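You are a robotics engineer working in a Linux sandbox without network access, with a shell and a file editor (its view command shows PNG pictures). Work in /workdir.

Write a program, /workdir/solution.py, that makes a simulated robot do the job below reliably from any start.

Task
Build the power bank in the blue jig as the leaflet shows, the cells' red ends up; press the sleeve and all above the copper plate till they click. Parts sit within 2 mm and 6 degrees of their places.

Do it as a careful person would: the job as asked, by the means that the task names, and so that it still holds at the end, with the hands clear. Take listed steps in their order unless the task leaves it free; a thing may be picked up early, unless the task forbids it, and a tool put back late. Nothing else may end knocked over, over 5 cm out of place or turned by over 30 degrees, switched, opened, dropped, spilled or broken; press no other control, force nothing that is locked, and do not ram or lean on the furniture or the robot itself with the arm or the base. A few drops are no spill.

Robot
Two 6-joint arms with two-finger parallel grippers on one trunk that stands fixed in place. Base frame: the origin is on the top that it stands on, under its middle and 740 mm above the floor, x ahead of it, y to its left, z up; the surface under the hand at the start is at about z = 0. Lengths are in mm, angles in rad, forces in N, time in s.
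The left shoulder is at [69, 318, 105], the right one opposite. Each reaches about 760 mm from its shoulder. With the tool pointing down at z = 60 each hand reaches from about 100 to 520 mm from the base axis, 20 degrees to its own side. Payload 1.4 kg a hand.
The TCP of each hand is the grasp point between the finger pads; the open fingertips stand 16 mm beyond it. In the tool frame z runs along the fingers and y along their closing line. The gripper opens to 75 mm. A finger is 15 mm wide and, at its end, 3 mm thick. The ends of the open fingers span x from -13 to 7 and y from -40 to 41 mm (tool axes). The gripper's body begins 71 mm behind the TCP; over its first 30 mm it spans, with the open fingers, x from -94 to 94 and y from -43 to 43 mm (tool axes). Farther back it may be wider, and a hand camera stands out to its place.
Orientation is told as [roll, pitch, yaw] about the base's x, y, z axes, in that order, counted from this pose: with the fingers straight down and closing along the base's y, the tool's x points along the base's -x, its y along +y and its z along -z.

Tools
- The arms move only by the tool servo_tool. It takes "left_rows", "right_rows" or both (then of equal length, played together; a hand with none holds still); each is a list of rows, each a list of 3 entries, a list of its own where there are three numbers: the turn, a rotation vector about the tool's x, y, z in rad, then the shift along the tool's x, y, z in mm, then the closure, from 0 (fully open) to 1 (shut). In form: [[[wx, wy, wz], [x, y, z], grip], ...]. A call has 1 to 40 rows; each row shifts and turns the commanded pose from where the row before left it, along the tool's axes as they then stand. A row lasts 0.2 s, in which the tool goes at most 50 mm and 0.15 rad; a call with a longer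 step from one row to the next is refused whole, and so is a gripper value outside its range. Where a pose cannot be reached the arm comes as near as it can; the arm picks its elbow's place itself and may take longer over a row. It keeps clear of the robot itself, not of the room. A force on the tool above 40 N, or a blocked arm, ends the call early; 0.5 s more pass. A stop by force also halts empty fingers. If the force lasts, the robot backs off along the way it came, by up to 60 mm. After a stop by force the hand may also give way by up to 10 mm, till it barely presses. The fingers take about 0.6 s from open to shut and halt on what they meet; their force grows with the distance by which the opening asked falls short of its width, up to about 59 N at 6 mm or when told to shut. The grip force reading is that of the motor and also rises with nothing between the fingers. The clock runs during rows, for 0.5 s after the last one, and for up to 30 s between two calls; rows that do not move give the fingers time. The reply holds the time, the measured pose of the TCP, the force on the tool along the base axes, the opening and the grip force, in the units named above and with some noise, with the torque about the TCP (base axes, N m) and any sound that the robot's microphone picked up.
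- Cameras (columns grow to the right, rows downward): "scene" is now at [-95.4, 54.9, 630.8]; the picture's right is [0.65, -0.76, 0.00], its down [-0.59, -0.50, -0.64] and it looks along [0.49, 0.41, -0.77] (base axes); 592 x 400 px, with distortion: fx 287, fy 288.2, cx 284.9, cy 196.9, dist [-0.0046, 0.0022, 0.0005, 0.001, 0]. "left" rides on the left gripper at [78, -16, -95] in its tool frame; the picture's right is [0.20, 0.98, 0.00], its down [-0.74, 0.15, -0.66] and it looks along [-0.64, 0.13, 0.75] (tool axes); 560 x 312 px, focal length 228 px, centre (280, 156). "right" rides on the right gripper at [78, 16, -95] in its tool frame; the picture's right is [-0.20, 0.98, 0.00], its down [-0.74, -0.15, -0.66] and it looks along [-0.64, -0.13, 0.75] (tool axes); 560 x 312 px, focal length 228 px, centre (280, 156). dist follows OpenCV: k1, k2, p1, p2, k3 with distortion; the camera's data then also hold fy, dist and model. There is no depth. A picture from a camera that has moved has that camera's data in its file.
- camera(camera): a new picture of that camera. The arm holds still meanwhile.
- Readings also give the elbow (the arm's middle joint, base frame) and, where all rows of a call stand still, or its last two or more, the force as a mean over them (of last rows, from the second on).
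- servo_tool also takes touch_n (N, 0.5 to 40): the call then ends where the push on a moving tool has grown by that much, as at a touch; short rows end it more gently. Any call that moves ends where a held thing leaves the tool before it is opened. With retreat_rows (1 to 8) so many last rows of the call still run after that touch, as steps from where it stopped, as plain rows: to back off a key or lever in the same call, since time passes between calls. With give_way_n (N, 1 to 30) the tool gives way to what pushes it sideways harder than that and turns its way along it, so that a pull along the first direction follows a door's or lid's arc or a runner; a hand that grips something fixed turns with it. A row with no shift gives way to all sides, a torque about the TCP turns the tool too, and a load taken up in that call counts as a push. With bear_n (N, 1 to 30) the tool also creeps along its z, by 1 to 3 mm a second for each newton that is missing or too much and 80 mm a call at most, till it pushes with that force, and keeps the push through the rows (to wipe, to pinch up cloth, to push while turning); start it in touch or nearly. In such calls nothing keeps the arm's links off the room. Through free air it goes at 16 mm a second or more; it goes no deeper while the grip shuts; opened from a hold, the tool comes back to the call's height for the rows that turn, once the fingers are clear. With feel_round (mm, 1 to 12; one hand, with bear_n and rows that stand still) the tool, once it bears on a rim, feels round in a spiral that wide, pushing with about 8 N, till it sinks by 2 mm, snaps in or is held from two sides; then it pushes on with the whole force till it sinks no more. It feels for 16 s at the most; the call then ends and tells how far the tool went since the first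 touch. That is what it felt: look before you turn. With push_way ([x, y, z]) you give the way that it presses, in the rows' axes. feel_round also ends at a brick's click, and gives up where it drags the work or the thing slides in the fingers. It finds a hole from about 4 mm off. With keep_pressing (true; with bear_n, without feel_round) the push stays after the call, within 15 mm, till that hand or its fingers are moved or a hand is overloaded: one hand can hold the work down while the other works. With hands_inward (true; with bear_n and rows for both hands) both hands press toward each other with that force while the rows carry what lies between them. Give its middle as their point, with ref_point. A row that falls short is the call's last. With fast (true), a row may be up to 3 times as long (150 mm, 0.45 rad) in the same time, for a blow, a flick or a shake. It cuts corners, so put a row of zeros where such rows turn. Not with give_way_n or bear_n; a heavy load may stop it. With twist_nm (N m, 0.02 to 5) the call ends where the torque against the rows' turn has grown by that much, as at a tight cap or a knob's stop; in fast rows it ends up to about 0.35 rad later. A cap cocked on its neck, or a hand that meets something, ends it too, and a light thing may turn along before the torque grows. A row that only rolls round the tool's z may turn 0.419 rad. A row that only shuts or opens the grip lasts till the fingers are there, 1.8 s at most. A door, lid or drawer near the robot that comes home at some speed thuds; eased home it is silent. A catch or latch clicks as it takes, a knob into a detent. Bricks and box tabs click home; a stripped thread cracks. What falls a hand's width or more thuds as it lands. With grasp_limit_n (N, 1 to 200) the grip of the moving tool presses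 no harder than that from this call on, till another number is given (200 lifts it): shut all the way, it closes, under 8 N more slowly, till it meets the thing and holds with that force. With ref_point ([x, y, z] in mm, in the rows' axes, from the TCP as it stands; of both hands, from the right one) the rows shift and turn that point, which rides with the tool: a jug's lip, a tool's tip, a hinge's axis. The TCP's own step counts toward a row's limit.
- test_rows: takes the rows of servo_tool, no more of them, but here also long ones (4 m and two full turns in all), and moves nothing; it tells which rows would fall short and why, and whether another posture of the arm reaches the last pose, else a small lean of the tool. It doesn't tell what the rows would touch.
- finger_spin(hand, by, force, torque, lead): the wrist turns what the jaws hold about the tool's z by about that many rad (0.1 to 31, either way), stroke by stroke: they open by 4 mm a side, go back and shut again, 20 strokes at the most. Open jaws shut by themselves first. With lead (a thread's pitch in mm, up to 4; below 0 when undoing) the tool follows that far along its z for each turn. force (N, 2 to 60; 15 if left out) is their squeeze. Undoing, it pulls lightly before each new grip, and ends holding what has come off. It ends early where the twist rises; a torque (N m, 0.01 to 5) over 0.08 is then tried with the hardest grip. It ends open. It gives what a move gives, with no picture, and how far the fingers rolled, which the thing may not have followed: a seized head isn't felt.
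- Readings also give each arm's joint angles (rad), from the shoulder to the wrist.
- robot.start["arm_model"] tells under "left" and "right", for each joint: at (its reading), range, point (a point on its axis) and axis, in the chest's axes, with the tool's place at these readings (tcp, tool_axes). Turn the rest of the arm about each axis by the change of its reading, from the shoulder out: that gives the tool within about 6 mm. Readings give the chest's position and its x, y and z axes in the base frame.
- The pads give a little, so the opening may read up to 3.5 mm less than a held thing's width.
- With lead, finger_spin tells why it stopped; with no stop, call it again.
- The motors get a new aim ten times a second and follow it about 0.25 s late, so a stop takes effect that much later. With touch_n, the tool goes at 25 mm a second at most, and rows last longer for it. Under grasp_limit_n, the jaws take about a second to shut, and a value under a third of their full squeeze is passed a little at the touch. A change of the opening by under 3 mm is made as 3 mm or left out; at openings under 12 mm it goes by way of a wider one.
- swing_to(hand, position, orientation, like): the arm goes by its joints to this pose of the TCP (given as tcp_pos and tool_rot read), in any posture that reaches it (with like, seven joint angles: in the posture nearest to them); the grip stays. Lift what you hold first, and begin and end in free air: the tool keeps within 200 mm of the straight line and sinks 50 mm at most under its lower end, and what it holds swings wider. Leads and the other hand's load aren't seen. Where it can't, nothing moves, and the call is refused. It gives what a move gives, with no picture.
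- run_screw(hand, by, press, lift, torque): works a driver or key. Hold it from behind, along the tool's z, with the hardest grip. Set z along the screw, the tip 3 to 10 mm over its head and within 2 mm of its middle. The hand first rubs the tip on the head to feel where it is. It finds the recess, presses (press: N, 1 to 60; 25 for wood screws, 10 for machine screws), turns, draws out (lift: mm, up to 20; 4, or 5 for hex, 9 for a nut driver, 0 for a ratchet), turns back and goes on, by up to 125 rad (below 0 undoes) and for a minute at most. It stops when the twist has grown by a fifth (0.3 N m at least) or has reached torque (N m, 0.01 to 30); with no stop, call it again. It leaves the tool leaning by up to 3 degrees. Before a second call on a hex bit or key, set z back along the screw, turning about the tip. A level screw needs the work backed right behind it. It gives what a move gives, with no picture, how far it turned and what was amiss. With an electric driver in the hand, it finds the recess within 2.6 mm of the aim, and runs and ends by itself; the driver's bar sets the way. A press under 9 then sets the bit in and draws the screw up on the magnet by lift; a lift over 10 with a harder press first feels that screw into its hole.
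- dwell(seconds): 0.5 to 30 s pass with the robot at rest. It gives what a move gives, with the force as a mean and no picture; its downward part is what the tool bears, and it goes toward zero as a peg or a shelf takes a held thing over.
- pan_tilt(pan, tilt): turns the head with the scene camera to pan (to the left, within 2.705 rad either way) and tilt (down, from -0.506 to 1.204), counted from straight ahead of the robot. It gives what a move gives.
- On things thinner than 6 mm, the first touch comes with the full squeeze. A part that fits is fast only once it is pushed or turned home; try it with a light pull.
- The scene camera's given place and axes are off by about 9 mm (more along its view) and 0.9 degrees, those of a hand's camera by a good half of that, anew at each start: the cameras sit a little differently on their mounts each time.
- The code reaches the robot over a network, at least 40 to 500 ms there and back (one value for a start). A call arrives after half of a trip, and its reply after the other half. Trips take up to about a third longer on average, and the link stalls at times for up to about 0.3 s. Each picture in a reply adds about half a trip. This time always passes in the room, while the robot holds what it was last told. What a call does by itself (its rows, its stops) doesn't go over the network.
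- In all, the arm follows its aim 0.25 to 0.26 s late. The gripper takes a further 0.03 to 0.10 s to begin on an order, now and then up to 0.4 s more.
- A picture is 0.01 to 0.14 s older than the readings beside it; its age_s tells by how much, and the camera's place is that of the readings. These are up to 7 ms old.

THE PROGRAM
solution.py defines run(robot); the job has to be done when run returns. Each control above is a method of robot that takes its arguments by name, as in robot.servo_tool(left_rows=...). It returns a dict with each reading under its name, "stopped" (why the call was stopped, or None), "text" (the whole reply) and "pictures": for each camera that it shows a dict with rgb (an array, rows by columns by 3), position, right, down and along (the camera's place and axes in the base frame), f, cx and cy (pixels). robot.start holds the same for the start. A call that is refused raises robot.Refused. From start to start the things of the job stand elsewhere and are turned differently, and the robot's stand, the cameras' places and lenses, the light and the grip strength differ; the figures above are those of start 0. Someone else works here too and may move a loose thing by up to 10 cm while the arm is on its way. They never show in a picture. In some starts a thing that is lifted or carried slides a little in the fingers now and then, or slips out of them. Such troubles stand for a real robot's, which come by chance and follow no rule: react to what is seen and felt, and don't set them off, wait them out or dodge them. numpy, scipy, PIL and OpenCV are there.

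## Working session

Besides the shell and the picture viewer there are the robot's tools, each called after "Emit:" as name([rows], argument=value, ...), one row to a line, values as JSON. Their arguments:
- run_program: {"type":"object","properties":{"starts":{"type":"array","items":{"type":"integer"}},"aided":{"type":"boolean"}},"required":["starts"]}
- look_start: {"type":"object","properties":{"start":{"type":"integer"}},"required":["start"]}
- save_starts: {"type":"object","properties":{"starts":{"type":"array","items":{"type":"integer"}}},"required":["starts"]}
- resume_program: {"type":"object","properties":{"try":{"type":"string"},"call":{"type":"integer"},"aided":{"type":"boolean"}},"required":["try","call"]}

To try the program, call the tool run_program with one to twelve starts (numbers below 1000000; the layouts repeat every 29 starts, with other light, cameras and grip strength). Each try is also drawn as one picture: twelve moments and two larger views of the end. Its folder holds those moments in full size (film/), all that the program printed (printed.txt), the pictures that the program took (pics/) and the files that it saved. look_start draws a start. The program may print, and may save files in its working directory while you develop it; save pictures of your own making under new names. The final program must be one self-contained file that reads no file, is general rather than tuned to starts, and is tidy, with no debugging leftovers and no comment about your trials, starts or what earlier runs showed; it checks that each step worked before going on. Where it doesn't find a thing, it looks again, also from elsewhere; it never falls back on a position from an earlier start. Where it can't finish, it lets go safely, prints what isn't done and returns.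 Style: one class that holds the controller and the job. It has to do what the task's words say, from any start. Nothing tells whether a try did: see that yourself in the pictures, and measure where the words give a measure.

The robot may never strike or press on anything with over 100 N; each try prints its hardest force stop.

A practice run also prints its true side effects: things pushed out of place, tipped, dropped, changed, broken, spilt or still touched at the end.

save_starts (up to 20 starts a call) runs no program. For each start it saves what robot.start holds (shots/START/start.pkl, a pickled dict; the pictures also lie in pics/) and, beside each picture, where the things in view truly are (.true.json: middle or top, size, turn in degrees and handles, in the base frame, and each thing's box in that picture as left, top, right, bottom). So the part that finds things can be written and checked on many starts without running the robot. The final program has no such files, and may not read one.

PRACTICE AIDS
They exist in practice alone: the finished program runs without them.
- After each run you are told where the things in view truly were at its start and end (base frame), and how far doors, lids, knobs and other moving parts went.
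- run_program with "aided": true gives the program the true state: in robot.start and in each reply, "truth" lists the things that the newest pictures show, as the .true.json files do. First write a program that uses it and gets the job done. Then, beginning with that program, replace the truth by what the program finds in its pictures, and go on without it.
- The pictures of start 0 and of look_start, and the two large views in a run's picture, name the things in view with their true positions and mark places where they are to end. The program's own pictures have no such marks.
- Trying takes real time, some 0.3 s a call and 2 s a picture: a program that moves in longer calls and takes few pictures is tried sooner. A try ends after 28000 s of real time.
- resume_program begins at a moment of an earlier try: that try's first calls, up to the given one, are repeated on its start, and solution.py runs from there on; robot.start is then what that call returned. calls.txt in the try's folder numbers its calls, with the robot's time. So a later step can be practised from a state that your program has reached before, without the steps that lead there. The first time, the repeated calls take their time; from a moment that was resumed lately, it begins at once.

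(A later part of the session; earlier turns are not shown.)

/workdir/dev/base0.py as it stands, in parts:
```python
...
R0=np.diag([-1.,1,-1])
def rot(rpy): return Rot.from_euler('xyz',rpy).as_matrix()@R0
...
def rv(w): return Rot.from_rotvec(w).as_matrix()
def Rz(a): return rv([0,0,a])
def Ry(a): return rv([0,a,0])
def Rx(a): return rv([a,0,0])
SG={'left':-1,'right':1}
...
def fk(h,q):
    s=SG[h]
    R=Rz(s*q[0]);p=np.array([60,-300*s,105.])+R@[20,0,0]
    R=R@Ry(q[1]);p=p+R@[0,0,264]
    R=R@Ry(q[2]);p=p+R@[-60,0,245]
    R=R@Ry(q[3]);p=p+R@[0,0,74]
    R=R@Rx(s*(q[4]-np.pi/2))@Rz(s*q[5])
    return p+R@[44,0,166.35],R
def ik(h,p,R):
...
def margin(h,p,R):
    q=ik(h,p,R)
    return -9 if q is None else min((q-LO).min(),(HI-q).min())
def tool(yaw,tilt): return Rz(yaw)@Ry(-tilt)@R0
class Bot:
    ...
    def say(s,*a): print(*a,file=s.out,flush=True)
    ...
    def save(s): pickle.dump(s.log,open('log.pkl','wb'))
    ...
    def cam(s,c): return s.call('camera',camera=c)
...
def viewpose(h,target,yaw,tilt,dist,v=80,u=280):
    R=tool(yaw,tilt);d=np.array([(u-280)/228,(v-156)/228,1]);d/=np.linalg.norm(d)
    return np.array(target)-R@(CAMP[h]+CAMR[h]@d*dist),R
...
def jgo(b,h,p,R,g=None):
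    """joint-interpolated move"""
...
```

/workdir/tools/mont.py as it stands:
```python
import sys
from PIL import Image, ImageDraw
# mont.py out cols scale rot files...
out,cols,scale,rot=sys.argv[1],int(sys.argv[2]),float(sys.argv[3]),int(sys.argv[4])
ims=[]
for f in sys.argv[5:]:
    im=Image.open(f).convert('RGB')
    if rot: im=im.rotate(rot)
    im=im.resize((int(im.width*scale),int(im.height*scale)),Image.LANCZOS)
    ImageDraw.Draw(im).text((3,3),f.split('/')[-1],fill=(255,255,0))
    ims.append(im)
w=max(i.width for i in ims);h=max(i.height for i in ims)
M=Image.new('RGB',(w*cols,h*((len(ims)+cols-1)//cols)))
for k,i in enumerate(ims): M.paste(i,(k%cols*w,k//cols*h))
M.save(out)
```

Emit:
run_program(starts=[11,12,16], aided=true)

```text
start 11: the program ran to its end; ended at 77 s after 97 calls; force stops 0; side effects: none; picture: runs/007_start11/film.png
truly, at the start (base frame, mm): bottom cap middle [281.0, 6.0, 5.0], turned -91.0 degrees; spring plate middle [231.0, -173.0, 18.0], turned -92.0 degrees; cell frame middle [308.0, 293.0, 38.0], turned -89.0 degrees; round cell middle [472.0, 250.0, 33.0], turned 80.0 degrees; round cell middle [318.0, 94.0, 33.0], turned 111.0 degrees; round cell middle [95.0, 8.0, 33.0], turned -47.0 degrees; round cell middle [124.0, 70.0, 33.0], turned 70.0 degrees; round cell middle [209.0, 365.0, 33.0], turned -18.0 degrees; round cell middle [115.0, -40.0, 33.0], turned -118.0 degrees; round cell middle [298.0, 150.0, 33.0], turned -54.0 degrees; round cell middle [66.0, 61.0, 33.0], turned -138.0 degrees; copper contact plate middle [308.0, -176.0, 21.0], turned -92.0 degrees; outer sleeve middle [405.0, 154.0, 33.0], turned -86.0 degrees; charging board middle [386.0, -180.0, 21.0], turned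 -92.0 degrees; charge indicator middle [141.0, -121.0, 6.0], turned 106.0 degrees; torch module middle [229.0, -82.0, 6.0], turned 10.0 degrees
truly, at the end (base frame, mm): bottom cap middle [281.0, 6.0, 5.0], turned -91.0 degrees; spring plate middle [231.0, -173.0, 18.0], turned -92.0 degrees; cell frame middle [308.0, 293.0, 38.0], turned -89.0 degrees; round cell middle [472.0, 250.0, 33.0], turned 80.0 degrees; round cell middle [318.0, 94.0, 33.0], turned 111.0 degrees; round cell middle [95.0, 8.0, 33.0], turned -47.0 degrees; round cell middle [124.0, 70.0, 33.0], turned 70.0 degrees; round cell middle [115.0, -40.0, 33.0], turned -118.0 degrees; round cell middle [298.0, 150.0, 33.0], turned -54.0 degrees; round cell middle [66.0, 61.0, 33.0], turned -138.0 degrees; copper contact plate middle [308.0, -176.0, 21.0], turned -92.0 degrees; outer sleeve middle [405.0, 154.0, 33.0], turned -86.0 degrees; charging board middle [386.0, -180.0, 21.0], turned -92.0 degrees; charge indicator middle [141.0, -121.0, 6.0], turned 106.0 degrees; torch module middle [229.0, -82.0, 6.0], turned 10.0 degrees; button cap middle [250.0, -314.0, 5.0], turned -49.0 degrees

start 12: the program ran to its end; ended at 79 s after 97 calls; force stops 0; side effects: none; picture: runs/007_start12/film.png
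truly, at the start (base frame, mm): bottom cap middle [370.0, -8.0, 5.0], turned -85.0 degrees; spring plate middle [268.0, -155.0, 18.0], turned -84.0 degrees; cell frame middle [370.0, 147.0, 38.0], turned -94.0 degrees; round cell middle [475.0, 315.0, 33.0], turned -52.0 degrees; round cell middle [135.0, 251.0, 33.0], turned 62.0 degrees; round cell middle [348.0, 233.0, 33.0], turned 34.0 degrees; round cell middle [152.0, -36.0, 33.0], turned 91.0 degrees; round cell middle [296.0, 336.0, 33.0], turned -11.0 degrees; round cell middle [127.0, 107.0, 33.0], turned -63.0 degrees; round cell middle [152.0, -76.0, 33.0], turned -70.0 degrees; round cell middle [84.0, 60.0, 33.0], turned -87.0 degrees; copper contact plate middle [345.0, -147.0, 21.0], turned -84.0 degrees; outer sleeve middle [459.0, 140.0, 33.0], turned -103.0 degrees; charging board middle [423.0, -138.0, 21.0], turned -84.0 degrees; charge indicator middle [373.0, 22.0, 9.0], turned -148.0 degrees; torch module middle [134.0, -228.0, 6.0], turned 84.0 degrees
truly, at the end (base frame, mm): bottom cap middle [370.0, -8.0, 5.0], turned -85.0 degrees; spring plate middle [268.0, -155.0, 18.0], turned -84.0 degrees; cell frame middle [370.0, 147.0, 38.0], turned -94.0 degrees; round cell middle [135.0, 251.0, 33.0], turned 62.0 degrees; round cell middle [348.0, 233.0, 33.0], turned 34.0 degrees; round cell middle [152.0, -36.0, 33.0], turned 91.0 degrees; round cell middle [127.0, 107.0, 33.0], turned -63.0 degrees; round cell middle [152.0, -76.0, 33.0], turned -70.0 degrees; round cell middle [84.0, 60.0, 33.0], turned -87.0 degrees; copper contact plate middle [345.0, -147.0, 21.0], turned -84.0 degrees; outer sleeve middle [459.0, 140.0, 33.0], turned -103.0 degrees; charging board middle [423.0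, -138.0, 21.0], turned -84.0 degrees; charge indicator middle [373.0, 22.0, 9.0], turned -148.0 degrees; torch module middle [134.0, -228.0, 6.0], turned 84.0 degrees; button cap middle [314.0, -260.0, 13.0], turned -11.0 degrees; top cap middle [458.0, 8.0, 13.0], turned -95.0 degrees

start 16: the program ran to its end; ended at 94 s after 97 calls; force stops 0; side effects: none; picture: runs/007_start16/film.png
truly, at the start (base frame, mm): bottom cap middle [359.0, 86.0, 5.0], turned -93.0 degrees; spring plate middle [240.0, -140.0, 18.0], turned -90.0 degrees; cell frame middle [352.0, 330.0, 38.0], turned -90.0 degrees; round cell middle [168.0, 139.0, 33.0], turned 158.0 degrees; round cell middle [471.0, 302.0, 33.0], turned 102.0 degrees; round cell middle [380.0, 172.0, 33.0], turned -151.0 degrees; round cell middle [188.0, -2.0, 33.0], turned 54.0 degrees; round cell middle [114.0, 51.0, 33.0], turned 48.0 degrees; round cell middle [203.0, 84.0, 33.0], turned -80.0 degrees; round cell middle [249.0, 361.0, 33.0], turned 179.0 degrees; round cell middle [174.0, 254.0, 33.0], turned 7.0 degrees; copper contact plate middle [318.0, -140.0, 21.0], turned -90.0 degrees; outer sleeve middle [441.0, 190.0, 33.0], turned -86.0 degrees; charging board middle [396.0, -140.0, 21.0], turned -90.0 degrees; charge indicator middle [181.0, -46.0, 6.0], turned 34.0 degrees; torch module middle [423.0, -45.0, 6.0], turned -93.0 degrees
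truly, at the end (base frame, mm): bottom cap middle [359.0, 86.0, 5.0], turned -93.0 degrees; spring plate middle [240.0, -140.0, 18.0], turned -90.0 degrees; round cell middle [168.0, 139.0, 33.0], turned 158.0 degrees; round cell middle [380.0, 172.0, 33.0], turned -151.0 degrees; round cell middle [188.0, -2.0, 33.0], turned 54.0 degrees; round cell middle [114.0, 51.0, 33.0], turned 48.0 degrees; round cell middle [203.0, 84.0, 33.0], turned -80.0 degrees; round cell middle [174.0, 254.0, 33.0], turned 7.0 degrees; copper contact plate middle [318.0, -140.0, 21.0], turned -90.0 degrees; outer sleeve middle [441.0, 190.0, 33.0], turned -86.0 degrees; charging board middle [396.0, -140.0, 21.0], turned -90.0 degrees; charge indicator middle [181.0, -46.0, 6.0], turned 34.0 degrees; torch module middle [423.0, -45.0, 6.0], turned -93.0 degrees; button cap middle [61.0, -152.0, 5.0], turned -111.0 degrees; top cap middle [444.0, 63.0, 13.0], turned -92.0 degrees; port cover middle [395.0, -235.0, 20.0], turned -90.0 degrees
```

```bash
cd /workdir; cat > tools/sfm.py <<'E'
import sys,pickle,cv2,numpy as np,scipy.sparse as sp
sys.path.insert(0,'/workdir/dev')
from base0 import *
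np.set_printoptions(precision=3,suppress=True,linewidth=160)
def skew(v):
    S=np.zeros(v.shape[:-1]+(3,3));S[...,0,1]=-v[...,2];S[...,0,2]=v[...,1];S[...,1,0]=v[...,2];S[...,1,2]=-v[...,0];S[...,2,0]=-v[...,1];S[...,2,1]=v[...,0];return S
def load(run,hands=('left','right')):
    L=pickle.load(open(f'/workdir/runs/{run}/log.pkl','rb'));F=[];last=L[0][2]
    for n,k,r in L:
        if 'clock' in r: last=r
        if n=='camera':
            for h,p in r['pictures'].items():
                if h not in hands: continue
                R=np.array([p['right'],p['down'],p['along']]).T;u,s,v=np.linalg.svd(R);R=u@v
                F.append(dict(h=h,rgb=p['rgb'],R0=R,p0=np.array(p['position']),f=p['f'],c=np.array([p['cx'],p['cy']]),q=np.array(last[h+'_joint angles'])[[0,1,3,4,5,6]],tp=np.array(last[h+'_tcp_pos']),tR=rot(last[h+'_tool_rot']),force=last[h+'_force']))
    return F
def build(F):
    sift=cv2.SIFT_create(3000,contrastThreshold=0.02)
    for f in F:
        g=cv2.cvtColor(f['rgb'],cv2.COLOR_RGB2GRAY);m=255-cv2.imread(f'/workdir/dev/mask_{f["h"]}.png',0)
        k,d=sift.detectAndCompute(g,m);f['uv']=np.array([x.pt for x in k])-0.25+0.5;d=np.sqrt(d/d.sum(1,keepdims=True));f['d']=d
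        f['n']=(f['uv']-f['c'])/f['f']
    par={}
    def find(a):
        while par.setdefault(a,a)!=a: par[a]=par[par[a]];a=par[a]
        return a
    for i,a in enumerate(F):
        for j in range(i+1,len(F)):
            b=F[j]
            if a['R0'][:,2]@b['R0'][:,2]<0.7 or np.linalg.norm(a['p0']-b['p0'])>170: continue
            S=a['d']@b['d'].T;o=np.argpartition(-S,1,1)[:,:2];r=np.arange(len(S))
            d=np.sqrt(np.maximum(2-2*S[r[:,None],o],0));ok=(d[:,0]<0.78*d[:,1])&(S.argmax(0)[o[:,0]]==r)
            I=r[ok];J=o[ok,0]
            if len(I)<15: continue
            E,m=cv2.findEssentialMat(a['n'][I],b['n'][J],np.eye(3),cv2.RANSAC,0.999,0.7/228)
            if m is None or m.sum()<15: continue
            for x,y in zip(I[m[:,0]>0],J[m[:,0]>0]): par[find((i,x))]=find((j,y))
    T={}
    for a in list(par): T.setdefault(find(a),[]).append(a)
    tr=[]
    for t in T.values():
        c=[a[0] for a in t]
        t=[a for a in t if c.count(a[0])==1]
        if len(t)>=3 and np.ptp([F[a[0]]['p0'] for a in t],axis=0).max()>20: tr.append(t)
    return tr
def tri(F,t):
    A=np.zeros((3,3));b=np.zeros(3)
    for i,x in t:
        d=F[i]['R']@np.r_[F[i]['n'][x],1];d/=np.linalg.norm(d);M=np.eye(3)-np.outer(d,d);A+=M;b+=M@F[i]['p']
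    return np.linalg.solve(A+1e-9*np.eye(3),b)
def ba(F,tr,its=40):
    for f in F: f['R']=f['R0'].copy();f['p']=f['p0'].copy()
    N=len(F);cam=np.array([0,0,0.]) # df,k1 ,unused
    for rnd,sc in enumerate([5,1.5,0.5,0.4]):
        X=np.array([tri(F,t) for t in tr])
        ok=[k for k,t in enumerate(tr) if all(40<(X[k]-F[i]['p'])@F[i]['R'][:,2]<1500 for i,x in t)]
        X=X[ok];T=[tr[k] for k in ok]
        ci=np.array([i for t in T for i,x in t]);pi=np.array([k for k,t in enumerate(T) for a in t]);n=np.array([F[i]['n'][x] for t in T for i,x in t])
        for it in range(10):
            R=np.array([f['R'] for f in F]);P=np.array([f['p'] for f in F])
            D=X[pi]-P[ci];Y=np.einsum('nji,nj->ni',R[ci],D);Y[:,2]=np.maximum(Y[:,2],10);u=Y[:,:2]/Y[:,2:];r2=(u**2).sum(1,keepdims=True)
            e=(u*(1+cam[0]+cam[1]*r2)-n)*228;en=np.linalg.norm(e,axis=1);w=1/np.sqrt(1+(en/sc)**2)/0.3
            Jp=np.zeros((len(Y),2,3));Jp[:,0,0]=Jp[:,1,1]=1/Y[:,2];Jp[:,:,2]=-u/Y[:,2:];Jp*=228
            JX=Jp@R[ci].transpose(0,2,1)*w[:,None,None];Jc=np.concatenate([JX@skew(D),-JX,(u*228*w[:,None])[...,None],(u*r2*228*w[:,None])[...,None]],2)
            rows=np.arange(2*len(Y)).reshape(-1,2,1)
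            cols=np.c_[ci[:,None]*6+np.arange(6),np.full(len(ci),6*N),np.full(len(ci),6*N+1)]
            A=sp.csr_matrix((Jc.ravel(),(np.broadcast_to(rows,Jc.shape).ravel(),np.broadcast_to(cols[:,None],Jc.shape).ravel())),shape=(2*len(Y),6*N+2))
            B=sp.csr_matrix((JX.ravel(),(np.broadcast_to(rows,JX.shape).ravel(),np.broadcast_to((pi[:,None]*3+np.arange(3))[:,None],JX.shape).ravel())),shape=(2*len(Y),3*len(X)))
            ew=(e*w[:,None]).ravel()
            V=np.zeros((len(X),3,3));np.add.at(V,pi,JX.transpose(0,2,1)@JX);V+=1e-3*np.eye(3)
            Vi=sp.bsr_matrix((np.linalg.inv(V),np.arange(len(X)),np.arange(len(X)+1))).tocsr()
            W=A.T@B;H=(A.T@A-W@Vi@W.T).toarray();g=A.T@ew-W@(Vi@(B.T@ew))
            pw=np.r_[np.tile([1/0.07**2]*3+[1/8**2]*3,N),1/0.02**2,1/0.02**2]
            pe=np.r_[np.concatenate([np.r_[Rot.from_matrix(f['R']@f['R0'].T).as_rotvec(),f['p']-f['p0']] for f in F]),cam[:2]]
            d=-np.linalg.solve(H+np.diag(pw),g+pw*pe);dX=-(Vi@(B.T@ew+W.T@d)).reshape(-1,3)
            X+=np.clip(dX,-50,50);cam[:2]+=d[-2:]
            for i,f in enumerate(F): f['R']=rv(d[6*i:6*i+3])@f['R'];f['p']=f['p']+d[6*i+3:6*i+6]
        print('round',rnd,len(X),len(e),'median',np.median(en).round(3),'cam',cam[:2]*1000)
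    for i,f in enumerate(F): f['nobs']=int(((ci==i)&(en<1)).sum())
    good=np.array([np.median(en[pi==k])<0.5 and np.linalg.eigvalsh(V[k])[0]>0.3 for k in range(len(X))])
    return X[good]
if __name__=='__main__':
    F=sum([load(r) for r in sys.argv[2:]],[]);tr=build(F);X=ba(F,tr)
    for f in F: f.pop('d')
    pickle.dump((F,X),open(sys.argv[1],'wb'))
    print([f['nobs'] for f in F])
E
for s in 11 12 16; do python3 tools/sfm.py dev/sfm$s.pkl 007_start$s; done; python3 - <<'E'
import sys;sys.path.insert(0,'/workdir/tools')
from sfm import *
for s in (11,16):
  F,X=pickle.load(open(f'/workdir/dev/sfm{s}.pkl','rb'))
  f0=F[0]
  for f in F[:13]:
    # error transform in cam frame relative to first
    a=Rot.from_matrix(f['R']@f0['R'].T).as_rotvec();b=Rot.from_matrix(f['R0']@f0['R0'].T).as_rotvec()
    tc=lambda R,p:p+R@[0,0,124]
    print(np.degrees(a),np.degrees(a-b),tc(f['R'],f['p'])-tc(f0['R'],f0['p'])-(tc(f['R0'],f['p0'])-tc(f0['R0'],f0['p0'])))
E
```

```text
round 0 1127 8416 median 0.409 cam [ 2.679 -0.067]
round 1 1127 8433 median 0.331 cam [1.424 0.508]
round 2 1124 8399 median 0.277 cam [1.175 0.565]
round 3 1124 8399 median 0.267 cam [1.229 0.578]
[261, 270, 253, 248, 270, 256, 237, 257, 258, 245, 266, 240, 271, 194, 133, 147, 127, 101, 129, 67, 180, 140, 113, 138, 68, 100, 76, 109, 128, 73, 83, 106, 106, 86, 68, 68, 90, 137, 210, 181, 174, 201]
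round 0 1496 11210 median 0.45 cam [ 3.88  -0.524]
round 1 1496 11218 median 0.386 cam [ 0.745 -0.433]
round 2 1494 11186 median 0.319 cam [-0.366  0.054]
round 3 1494 11182 median 0.311 cam [-0.477  0.144]
[305, 305, 309, 304, 330, 317, 319, 325, 334, 310, 308, 318, 319, 275, 195, 144, 126, 112, 119, 161, 226, 148, 155, 138, 78, 149, 132, 155, 171, 97, 110, 171, 153, 175, 141, 136, 147, 250, 308, 208, 175, 174]
round 0 1222 8840 median 0.424 cam [-3.072 -2.373]
round 1 1233 8921 median 0.362 cam [-0.467 -0.788]
round 2 1232 8905 median 0.297 cam [ 0.222 -0.039]
round 3 1232 8905 median 0.287 cam [0.305 0.094]
[272, 250, 245, 246, 268, 261, 275, 253, 249, 260, 254, 252, 251, 210, 174, 164, 134, 56, 105, 136, 162, 145, 123, 113, 45, 109, 107, 78, 145, 158, 97, 152, 143, 115, 128, 116, 134, 179, 241, 195, 148, 177]
[0. 0. 0.] [0. 0. 0.] [0. 0. 0.]
[ 0.16  -0.451  0.243] [ 0.001 -0.021 -0.197] [-0.78  -0.82   0.059]
[0.671 0.043 1.059] [0.018 0.008 0.062] [ 0.318 -0.079  0.174]
[0.983 0.402 0.709] [0.02  0.066 0.093] [0.772 0.948 0.082]
[-0.258 -0.617  0.486] [ 0.073 -0.041 -0.034] [ 0.001 -0.281  0.171]
[0.585 0.057 0.614] [0.011 0.009 0.019] [ 0.271  0.221 -0.122]
[ 0.076 -0.575  0.699] [ 0.042 -0.123 -0.18 ] [-0.31  -1.153  0.663]
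[0.891 0.201 0.672] [ 0.062 -0.007 -0.163] [-0.533 -0.763 -0.022]
[-0.05  -0.48   0.467] [ 0.074 -0.092 -0.168] [-0.662 -0.434  0.349]
[ 1.226 -0.661  0.957] [ 0.08  -0.006  0.026] [0.212 0.072 0.225]
[-0.181  0.316  0.47 ] [ 0.009  0.023 -0.098] [-0.117 -0.567  0.161]
[0.03  0.005 1.303] [-0.028  0.038 -0.141] [-0.945 -0.763  0.133]
[ 0.513 -0.469  0.596] [ 0.078 -0.007  0.037] [0.317 0.243 0.184]
[0. 0. 0.] [0. 0. 0.] [0. 0. 0.]
[ 0.145 -0.371 -0.424] [ 0.086 -0.078 -0.247] [-0.626 -1.066 -0.219]
[-0.186 -0.201  0.421] [ 0.008 -0.061 -0.011] [0.261 0.155 0.207]
[0.448 0.298 0.075] [ 0.037  0.037 -0.007] [0.29  0.152 0.158]
[-0.303 -0.574 -0.002] [ 0.038 -0.081 -0.074] [-0.4   -0.165 -0.199]
[ 0.374 -0.025 -0.04 ] [ 0.01  -0.087 -0.23 ] [-0.755 -1.196  0.225]
[-0.427 -0.5   -0.002] [ 0.032 -0.009 -0.264] [-1.024 -0.848 -0.27 ]
[ 0.166 -0.062  0.305] [ 0.006 -0.005 -0.253] [-1.052 -1.    -0.279]
[-0.307 -0.636 -0.115] [ 0.025 -0.083 -0.233] [-1.121 -0.804 -0.162]
[ 0.473 -0.386  0.462] [ 0.064 -0.063 -0.027] [ 0.27  -0.098 -0.042]
[-0.459  0.055 -0.25 ] [-0.021  0.    -0.107] [-0.094 -0.347 -0.135]
[-0.066 -0.167  0.779] [-0.017 -0.031 -0.13 ] [-0.33  -0.561 -0.207]
[ 0.162 -0.357 -0.439] [ 0.033 -0.081 -0.151] [-0.388 -0.458  0.089]
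```

```bash
cd /workdir; cat > tools/armfit.py <<'E'
import sys;sys.path.insert(0,'/workdir/tools')
from sfm import *
from scipy.optimize import least_squares
def chain(h,q):
    s=SG[h];P=[];A=[]
    p=np.array([60,-300*s,105.]);P.append(p);A.append(np.array([0,0,s]))
    R=Rz(s*q[0]);p=p+R@[20,0,0];P.append(p);A.append(R[:,1])
    R=R@Ry(q[1]);p=p+R@[0,0,264];P.append(p);A.append(R[:,1])
    R=R@Ry(q[2]);p=p+R@[-60,0,245];P.append(p);A.append(R[:,1])
    R=R@Ry(q[3]);p=p+R@[0,0,74];P.append(p);A.append(s*R[:,0])
    R=R@Rx(s*(q[4]-np.pi/2));A.append(s*R[:,2]);P.append(p);R=R@Rz(s*q[5])
    return np.array(P),np.array(A),p+R@[44,0,166.35],R
def grav(h,q):
    P,A,t,R=chain(h,q)
    C=[(1,(P[1]+P[2])/2,1.4),(2,(P[2]+P[3])/2,1.0),(3,(P[3]+P[4])/2,0.46),(4,P[4]+R@[0,0,20],0.35),(5,P[4]+R@[25,0,85],0.7)]
    return np.array([sum(np.cross(c-P[j],[0,0,-9.81*m])@A[j] for k,c,m in C if k>=j) for j in range(6)])/1000
def fit(F,X,mode,show=True):
    h=F[0]['h'];Q=np.array([ik(h,f['tp'],f['tR']) for f in F]);G=np.array([grav(h,q) for q in Q])
    # plane
    best=None;rs=np.random.RandomState(0);Xn=X[(np.abs(X[:,2])<45)&(X[:,0]<520)]
    for it in range(2000):
        a,b,c=Xn[rs.choice(len(Xn),3,False)];n=np.cross(b-a,c-a);n/=np.linalg.norm(n)+1e-9;n*=np.sign(n[2]);d=(Xn-a)@n
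        sc=(np.abs(d)<0.8).sum()-(d<-2).sum()
        if best is None or sc>best[0]: best=(sc,np.abs(d)<1.0)
    PL=Xn[best[1]]
    cp=np.mean([f['tR'].T@(f['p0']-f['tp']) for f in F],0);cR=F[0]['tR'].T@F[0]['R0']
    dq=np.sign(np.diff(Q,axis=0,prepend=Q[:1]))
    def res(x,full=False):
        Rg=rv(x[0:3]);tg=x[3:6];sg=1+x[6];o=x[7:13];cr=x[13:16];ct=x[16:19];c=x[19:25];sc=x[25:31];bl=x[31:37]
        r=[]
        for f,q,g,d in zip(F,Q,G,dq):
            p,R=fk(h,q+o+c*g+sc*(q-Q.mean(0))+bl*np.tanh(g/0.05))
            Rt=Rg@f['R'];pt=sg*Rg@(f['p']-[300,0,0])+tg+[300,0,0]
            Rm=R@rv(cr)@cR;pm=p+R@(cp+ct)
            r.append(np.r_[np.degrees(Rot.from_matrix(Rt@Rm.T).as_rotvec()),pt+Rt[:,2]*124-pm-Rm[:,2]*124])
        r=np.array(r)
        if full: return r
        pl=(sg*(PL-[300,0,0])@Rg.T+tg)[:,2]
        return np.r_[(r/[.15,.15,.15,.7,.7,.7]).ravel(),pl/2,x[2]/0.05,x[3:5]/20,o/0.05,cr/0.01,ct/4,c/(0.03 if 'c' in mode else 1e-6),sc/(0.03 if 's' in mode else 1e-6),bl/(0.02 if 'b' in mode else 1e-6)]
    s=least_squares(res,np.zeros(37),x_scale='jac',loss='soft_l1');x=s.x;r=res(x,True)
    print(mode,'cost',round(s.cost,1),'rms',np.sqrt((r**2).mean(0)),'npl',len(PL),'scale',round(x[6],4))
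    if show: print('  off',np.degrees(x[7:13]),'camrot',np.degrees(x[13:16]),'camt',x[16:19],'\n  c deg/Nm',np.degrees(x[19:25]),'sc',x[25:31],'bl',np.degrees(x[31:37]))
    return x,r,Q,G
if __name__=='__main__':
  for s in (11,12,16):
    F,X=pickle.load(open(f'/workdir/dev/sfm{s}.pkl','rb'));F=F[:1]+F[13:]
    print(s)
    for mode in ('','c','s','b','cb'): x,r,Q,G=fit(F,X,mode)
  print(G.min(0),G.max(0));print(Q.min(0),Q.max(0))
E
python3 tools/armfit.py
```

```text
11
 cost 120.0 rms [0.131 0.178 0.15  0.902 0.863 0.421] npl 18 scale 0.0697
  off [-0.933  0.566  5.526 -6.515 -1.756 -2.105] camrot [0.323 0.781 0.191] camt [-3.981 -2.718 -2.754] 
  c deg/Nm [ 0.  0.  0.  0.  0. -0.] sc [-0.  0. -0. -0. -0. -0.] bl [-0.  0.  0.  0.  0. -0.]
c cost 111.1 rms [0.128 0.123 0.147 0.834 0.841 0.398] npl 18 scale 0.0682
  off [-1.013  0.187  4.879 -6.023 -1.703 -2.078] camrot [0.345 0.781 0.189] camt [-3.697 -2.686 -0.32 ] 
  c deg/Nm [-0.     0.033  0.053  0.349  1.422 -0.095] sc [-0.  0. -0.  0. -0. -0.] bl [ 0.  0.  0.  0.  0. -0.]
s cost 110.0 rms [0.125 0.116 0.131 0.891 0.874 0.403] npl 18 scale 0.0647
  off [-1.011  0.446  5.377 -5.986 -1.723 -2.107] camrot [0.339 0.564 0.192] camt [-4.355 -2.727 -0.385] 
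  c deg/Nm [-0.  0.  0.  0. -0. -0.] sc [-0.003  0.001 -0.003 -0.01  -0.016 -0.001] bl [-0.  0.  0.  0.  0. -0.]
b cost 112.0 rms [0.112 0.137 0.149 0.89  0.801 0.431] npl 18 scale 0.0696
  off [-0.965  0.503  4.667 -6.094 -1.863 -2.094] camrot [0.262 0.773 0.188] camt [-3.529 -2.636 -1.016] 
  c deg/Nm [ 0.  0.  0.  0.  0. -0.] sc [-0.  0. -0. -0. -0. -0.] bl [-0.     0.079  0.416  0.15   0.14  -0.595]
cb cost 109.3 rms [0.112 0.123 0.146 0.862 0.822 0.397] npl 18 scale 0.068
  off [-1.003  0.161  4.291 -6.025 -1.765 -2.066] camrot [0.311 0.786 0.187] camt [-3.706 -2.61  -0.229] 
  c deg/Nm [-0.     0.032  0.091  0.133  0.864 -0.064] sc [-0.  0. -0.  0. -0. -0.] bl [ 0.     0.026  0.404  0.098  0.068 -0.659]
12
 cost 57.8 rms [0.119 0.167 0.179 0.486 0.659 0.454] npl 11 scale 0.066
  off [-0.652  0.528  0.308  1.74  -1.052 -0.811] camrot [-0.027 -0.174  0.121] camt [-1.677 -1.987  1.528] 
  c deg/Nm [-0.  0.  0.  0.  0. -0.] sc [ 0.  0. -0. -0. -0. -0.] bl [-0.  0.  0.  0.  0. -0.]
c cost 46.3 rms [0.101 0.083 0.172 0.454 0.655 0.428] npl 11 scale 0.0631
  off [-0.614  0.002  1.136  1.945 -1.007 -0.693] camrot [-0.055 -0.199  0.109] camt [-1.273 -1.82   3.831] 
  c deg/Nm [-0.     0.041 -0.181  0.658  0.803 -0.059] sc [ 0.  0. -0.  0. -0. -0.] bl [ 0.  0.  0.  0.  0. -0.]
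s cost 42.5 rms [0.104 0.092 0.135 0.463 0.649 0.45 ] npl 11 scale 0.0636
  off [-0.615  0.288  0.187  2.178 -1.019 -0.735] camrot [-0.04  -0.253  0.111] camt [-1.524 -1.808  3.873] 
  c deg/Nm [ 0. -0. -0.  0.  0. -0.] sc [ 0.001  0.005 -0.001 -0.011 -0.009 -0.004] bl [ 0.  0.  0.  0.  0. -0.]
b cost 47.4 rms [0.078 0.11  0.173 0.493 0.633 0.462] npl 11 scale 0.0648
  off [-0.675  0.432  0.037  1.971 -1.173 -0.756] camrot [-0.116 -0.18   0.117] camt [-1.389 -1.98   2.999] 
  c deg/Nm [ 0.  0.  0.  0. -0. -0.] sc [ 0.  0. -0. -0. -0. -0.] bl [ 0.     0.069  0.006  0.177  0.103 -0.344]
cb cost 43.2 rms [0.08  0.087 0.17  0.441 0.618 0.421] npl 11 scale 0.0629
  off [-0.624  0.005  0.818  1.957 -1.076 -0.678] camrot [-0.096 -0.181  0.108] camt [-1.308 -1.797  3.755] 
  c deg/Nm [ 0.     0.041 -0.143  0.43  -0.48  -0.046] sc [ 0.  0. -0.  0. -0. -0.] bl [-0.     0.001  0.127  0.112  0.15  -0.438]
16
 cost 84.9 rms [0.13  0.168 0.157 0.643 0.689 0.405] npl 15 scale 0.0699
  off [-0.618  1.125  2.058  0.779 -1.154 -0.243] camrot [-0.305  0.306 -0.032] camt [  8.265   0.493 -13.703] 
  c deg/Nm [-0.  0.  0.  0.  0. -0.] sc [ 0.  0. -0. -0. -0. -0.] bl [ 0.  0.  0.  0.  0. -0.]
c cost 76.6 rms [0.124 0.101 0.152 0.603 0.702 0.37 ] npl 15 scale 0.0676
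  off [-0.663  0.858  2.916  0.998 -1.152 -0.175] camrot [-0.339  0.263 -0.039] camt [  8.742   0.579 -11.698] 
  c deg/Nm [-0.     0.019 -0.2    0.583  0.998 -0.045] sc [ 0.  0. -0.  0. -0. -0.] bl [ 0.  0.  0.  0.  0. -0.]
s cost 75.7 rms [0.125 0.102 0.134 0.627 0.708 0.427] npl 15 scale 0.0667
  off [-0.655  0.982  1.976  1.156 -1.147 -0.217] camrot [-0.311  0.174 -0.037] camt [  8.196   0.579 -11.733] 
  c deg/Nm [ 0. -0. -0.  0.  0. -0.] sc [-0.     0.001 -0.003 -0.009 -0.011 -0.003] bl [-0.  0.  0.  0.  0. -0.]
b cost 75.0 rms [0.106 0.116 0.153 0.55  0.683 0.387] npl 15 scale 0.0688
  off [-0.69   0.976  1.468  1.134 -1.27  -0.219] camrot [-0.389  0.285 -0.036] camt [  8.603   0.557 -12.031] 
  c deg/Nm [-0.  0. -0.  0. -0. -0.] sc [ 0.  0. -0. -0. -0. -0.] bl [ 0.     0.149  0.213  0.159  0.131 -0.301]
cb cost 73.2 rms [0.104 0.101 0.152 0.549 0.686 0.365] npl 15 scale 0.0673
  off [-0.649  0.727  2.373  1.063 -1.22  -0.161] camrot [-0.381  0.279 -0.042] camt [  8.689   0.65  -11.663] 
  c deg/Nm [-0.     0.021 -0.162  0.348 -0.382 -0.036] sc [ 0.  0. -0.  0. -0. -0.] bl [ 0.     0.113  0.302  0.116  0.17  -0.333]
[ 0.     3.333  4.793 -0.168 -0.183 -0.002] [0.    9.626 5.973 1.003 0.101 0.001]
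[ 0.019 -0.251  1.216  0.496  1.369 -0.628] [1.07  0.512 1.95  1.41  2.065 1.034]
```

```bash
cd /workdir
cat dev/base0.py > solution.py; cat >> solution.py <<'E'
def run(robot):
    b=Bot(robot);Z=[0,0,0]
    # gripper seen from the other hand
    jgo(b,'left',[300,150,160],tool(-0.9,0.5))
    jgo(b,'right',[300,-150,160],tool(0.9,0.5))
    jgo(b,'left',[260,40,130],tool(0,0.0))
    def look(T,yaw,tilt,dist,v=110):
        p,R=viewpose('right',T,yaw,tilt,dist,v)
        b.say(p,margin('right',p,R))
        if margin('right',p,R)>0.02 and p[2]>95: jgo(b,'right',p,R);b.cam('right')
    for d in (200,230): 
        for yaw in (1.57,1.2,1.9): look([260,40,150],yaw,0.85,d,130)
    look([260,40,200],1.57,0.9,300,130);look([260,40,200],1.2,0.9,300,130);look([260,40,200],1.0,1.1,300,130)
    look([260,40,150],1.57,0.85,200,130)
    b.cam('left')
    for g in (0.25,0.5,0.75,0.9,1.0):
        b.g['left']=g;b.rows('left',[(Z,Z)]*4);b.cam('right');b.cam('left');b.say(b.r['left_opening'],b.r['left_gripper_force'])
    look([260,40,170],1.57,0.85,260,130)
    for yaw in (-0.5,-1.0,-1.57,-2.2,0.5,1.0):
        if margin('left',[260,70,130],tool(yaw,0))<0.02: continue
        jgo(b,'left',[260,70,130],tool(yaw,0.0),g=0);b.cam('right');b.cam('scene')
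        b.g['left']=1;b.rows('left',[(Z,Z)]*4);b.cam('right')
    jgo(b,'right',[300,-250,150],tool(0.3,0.4))
    jgo(b,'left',[300,100,170],tool(-0.5,0.5),g=0)
    # leaflet
    for y in (150,90,30,-30,-90):
      for x,z,t in [(505,120,0.75),(535,190,0.9),(565,265,1.0)]:
        yaw=-0.45 if y<60 else -0.2
        p=[x-10,y-10,z];R=tool(yaw,t)
        if margin('left',p,R)>0.02: jgo(b,'left',p,R);b.cam('left')
        else: b.say('skip',p)
      jgo(b,'left',[440,y+40,200],tool(-0.4,0.8))
    b.save()
E
python3 - <<'E'
import sys;sys.path.insert(0,'/workdir/tools')
from armfit import *
for s in (11,16):
    F,X=pickle.load(open(f'/workdir/dev/sfm{s}.pkl','rb'));F=F[:1]+F[13:]
    x,r,Q,G=fit(F,X,'c',False)
    Y=(1+x[6])*(X-[300,0,0])@rv(x[:3]).T+x[3:6]+[300,0,0]
    L=Y[(Y[:,2]>40)&(Y[:,0]>450)&(Y[:,1]>-150)&(Y[:,1]<300)]
    A=np.c_[L[:,1:],np.ones(len(L))];w=np.ones(len(L))
    for i in range(20): c=np.linalg.lstsq(A*w[:,None],L[:,0]*w,rcond=None)[0];w=1/np.sqrt(1+(A@c-L[:,0])**2)
    print(c,L[w>0.7].min(0),L[w>0.7].max(0))
E
```

```text
c cost 111.1 rms [0.128 0.123 0.147 0.834 0.841 0.398] npl 18 scale 0.0682
[  0.021   0.601 483.893] [ 508.212 -132.116   40.218] [588.052 202.704 171.729]
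c cost 76.6 rms [0.124 0.101 0.152 0.603 0.702 0.37 ] npl 15 scale 0.0676
[ -0.007   0.608 507.604] [ 531.73  -142.798   40.324] [619.953 137.672 184.533]
```

```bash
cd /workdir; sed -i 's/for d in (200,230)/for d in (225,255)/; s/look(\[260,40,150\],1.57,0.85,200,130)/look([260,40,150],1.57,0.85,225,130)/; s/look(\[260,40,170\],1.57,0.85,260,130)/look([260,40,175],1.57,0.85,290,130)/' solution.py
```

```text
(no output)
```

Emit:
run_program(starts=[11], aided=true)

```text
start 11: the program ran to its end; ended at 106 s after 104 calls; force stops 0; side effects: none; picture: runs/008_start11/film.png
truly, at the start (base frame, mm): bottom cap middle [281.0, 6.0, 5.0], turned -91.0 degrees; spring plate middle [231.0, -173.0, 18.0], turned -92.0 degrees; cell frame middle [308.0, 293.0, 38.0], turned -89.0 degrees; round cell middle [472.0, 250.0, 33.0], turned 80.0 degrees; round cell middle [318.0, 94.0, 33.0], turned 111.0 degrees; round cell middle [95.0, 8.0, 33.0], turned -47.0 degrees; round cell middle [124.0, 70.0, 33.0], turned 70.0 degrees; round cell middle [209.0, 365.0, 33.0], turned -18.0 degrees; round cell middle [115.0, -40.0, 33.0], turned -118.0 degrees; round cell middle [298.0, 150.0, 33.0], turned -54.0 degrees; round cell middle [66.0, 61.0, 33.0], turned -138.0 degrees; copper contact plate middle [308.0, -176.0, 21.0], turned -92.0 degrees; outer sleeve middle [405.0, 154.0, 33.0], turned -86.0 degrees; charging board middle [386.0, -180.0, 21.0], turned -92.0 degrees; charge indicator middle [141.0, -121.0, 6.0], turned 106.0 degrees; torch module middle [229.0, -82.0, 6.0], turned 10.0 degrees
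truly, at the end (base frame, mm): bottom cap middle [281.0, 6.0, 5.0], turned -91.0 degrees; spring plate middle [231.0, -173.0, 18.0], turned -92.0 degrees; cell frame middle [308.0, 293.0, 38.0], turned -89.0 degrees; round cell middle [472.0, 250.0, 33.0], turned 80.0 degrees; round cell middle [318.0, 94.0, 33.0], turned 111.0 degrees; round cell middle [95.0, 8.0, 33.0], turned -47.0 degrees; round cell middle [124.0, 70.0, 33.0], turned 70.0 degrees; round cell middle [115.0, -40.0, 33.0], turned -118.0 degrees; round cell middle [298.0, 150.0, 33.0], turned -54.0 degrees; round cell middle [66.0, 61.0, 33.0], turned -138.0 degrees; copper contact plate middle [308.0, -176.0, 21.0], turned -92.0 degrees; outer sleeve middle [405.0, 154.0, 33.0], turned -86.0 degrees; charging board middle [386.0, -180.0, 21.0], turned -92.0 degrees; charge indicator middle [141.0, -121.0, 6.0], turned 106.0 degrees; torch module middle [229.0, -82.0, 6.0], turned 10.0 degrees; button cap middle [250.0, -314.0, 5.0], turned -49.0 degrees
```

```bash
cd /workdir/runs/008_start11/pics; ls *.png | tr '\n' ' '; grep -E "skip|^[0-9]" ../log.txt | tr '\n' ';'; R=($(ls *right.png | tail -n +2)); python3 ../../../tools/mont.py /workdir/view/a.png 3 1 180 ${R[0]} ${R[2]} ${R[5]} ${R[7]} ${R[10]} ${R[13]} ${R[14]} ${R[16]} ${R[18]} ${R[19]} ${R[20]} ${R[22]}
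```

```text
000_left.png 000_right.png 000_scene.png 006_right.png 008_right.png 011_right.png 013_right.png 015_right.png 018_right.png 020_right.png 022_right.png 024_right.png 027_right.png 028_left.png 030_right.png 031_left.png 034_right.png 035_left.png 037_right.png 038_left.png 040_right.png 041_left.png 044_right.png 045_left.png 047_right.png 049_right.png 050_scene.png 052_right.png 054_right.png 055_scene.png 057_right.png 059_right.png 060_scene.png 062_right.png 064_right.png 065_scene.png 067_right.png 070_right.png 071_scene.png 073_right.png 075_right.png 076_scene.png 078_right.png 084_left.png 086_left.png 088_left.png 092_left.png 094_left.png 096_left.png 100_left.png 103_left.png 105_left.png 109_left.png 111_left.png 114_left.png 117_left.png 56.0 0.0;38.1 0.1;18.9 0.1;8.0 0.1;0.0 43.0;skip [555, -40, 265];skip [555, -100, 265];
```

View /workdir/view/a.png

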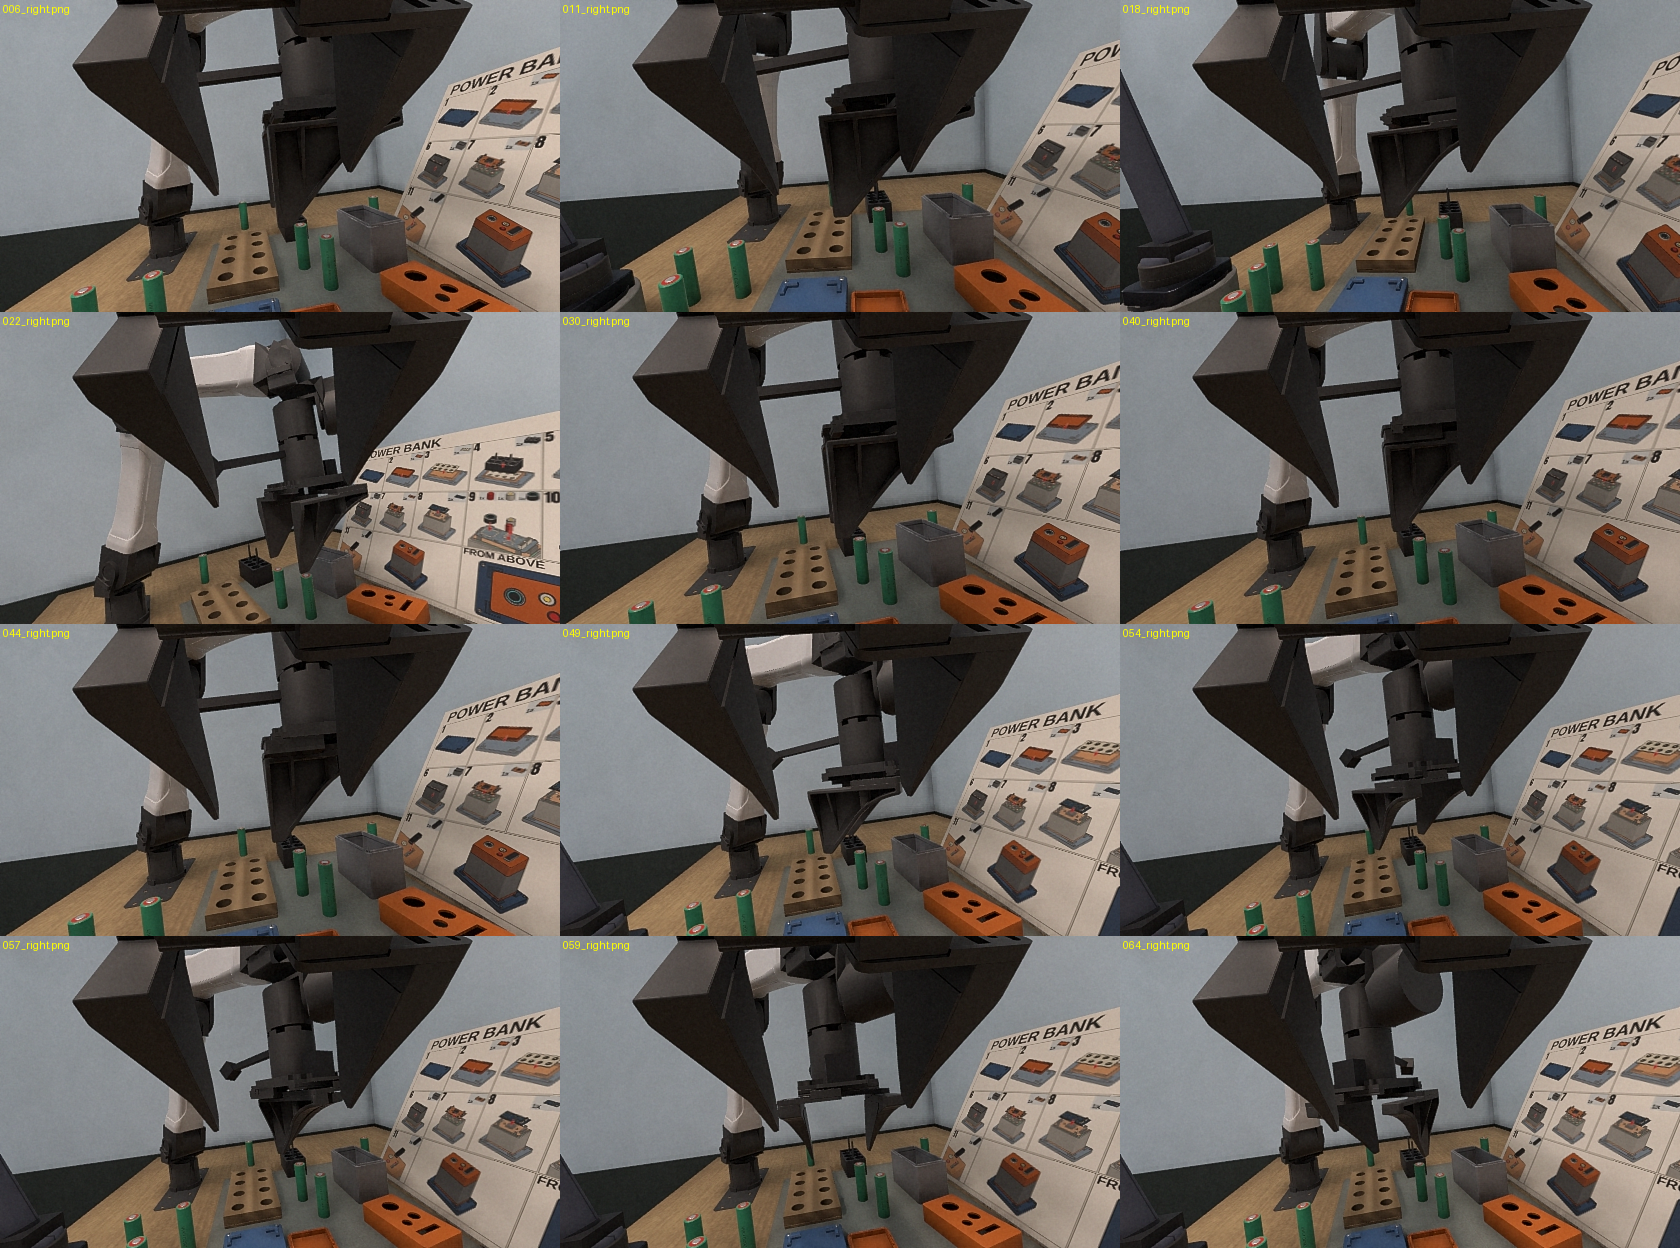

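```bash
cd /workdir/runs/008_start11/pics; python3 ../../../tools/mont.py /workdir/view/a.png 3 1.15 180 084_left.png 086_left.png 088_left.png 092_left.png 094_left.png 096_left.png 103_left.png 105_left.png 111_left.png 117_left.png 038_left.png 045_left.png
```

```text
(no output)
```

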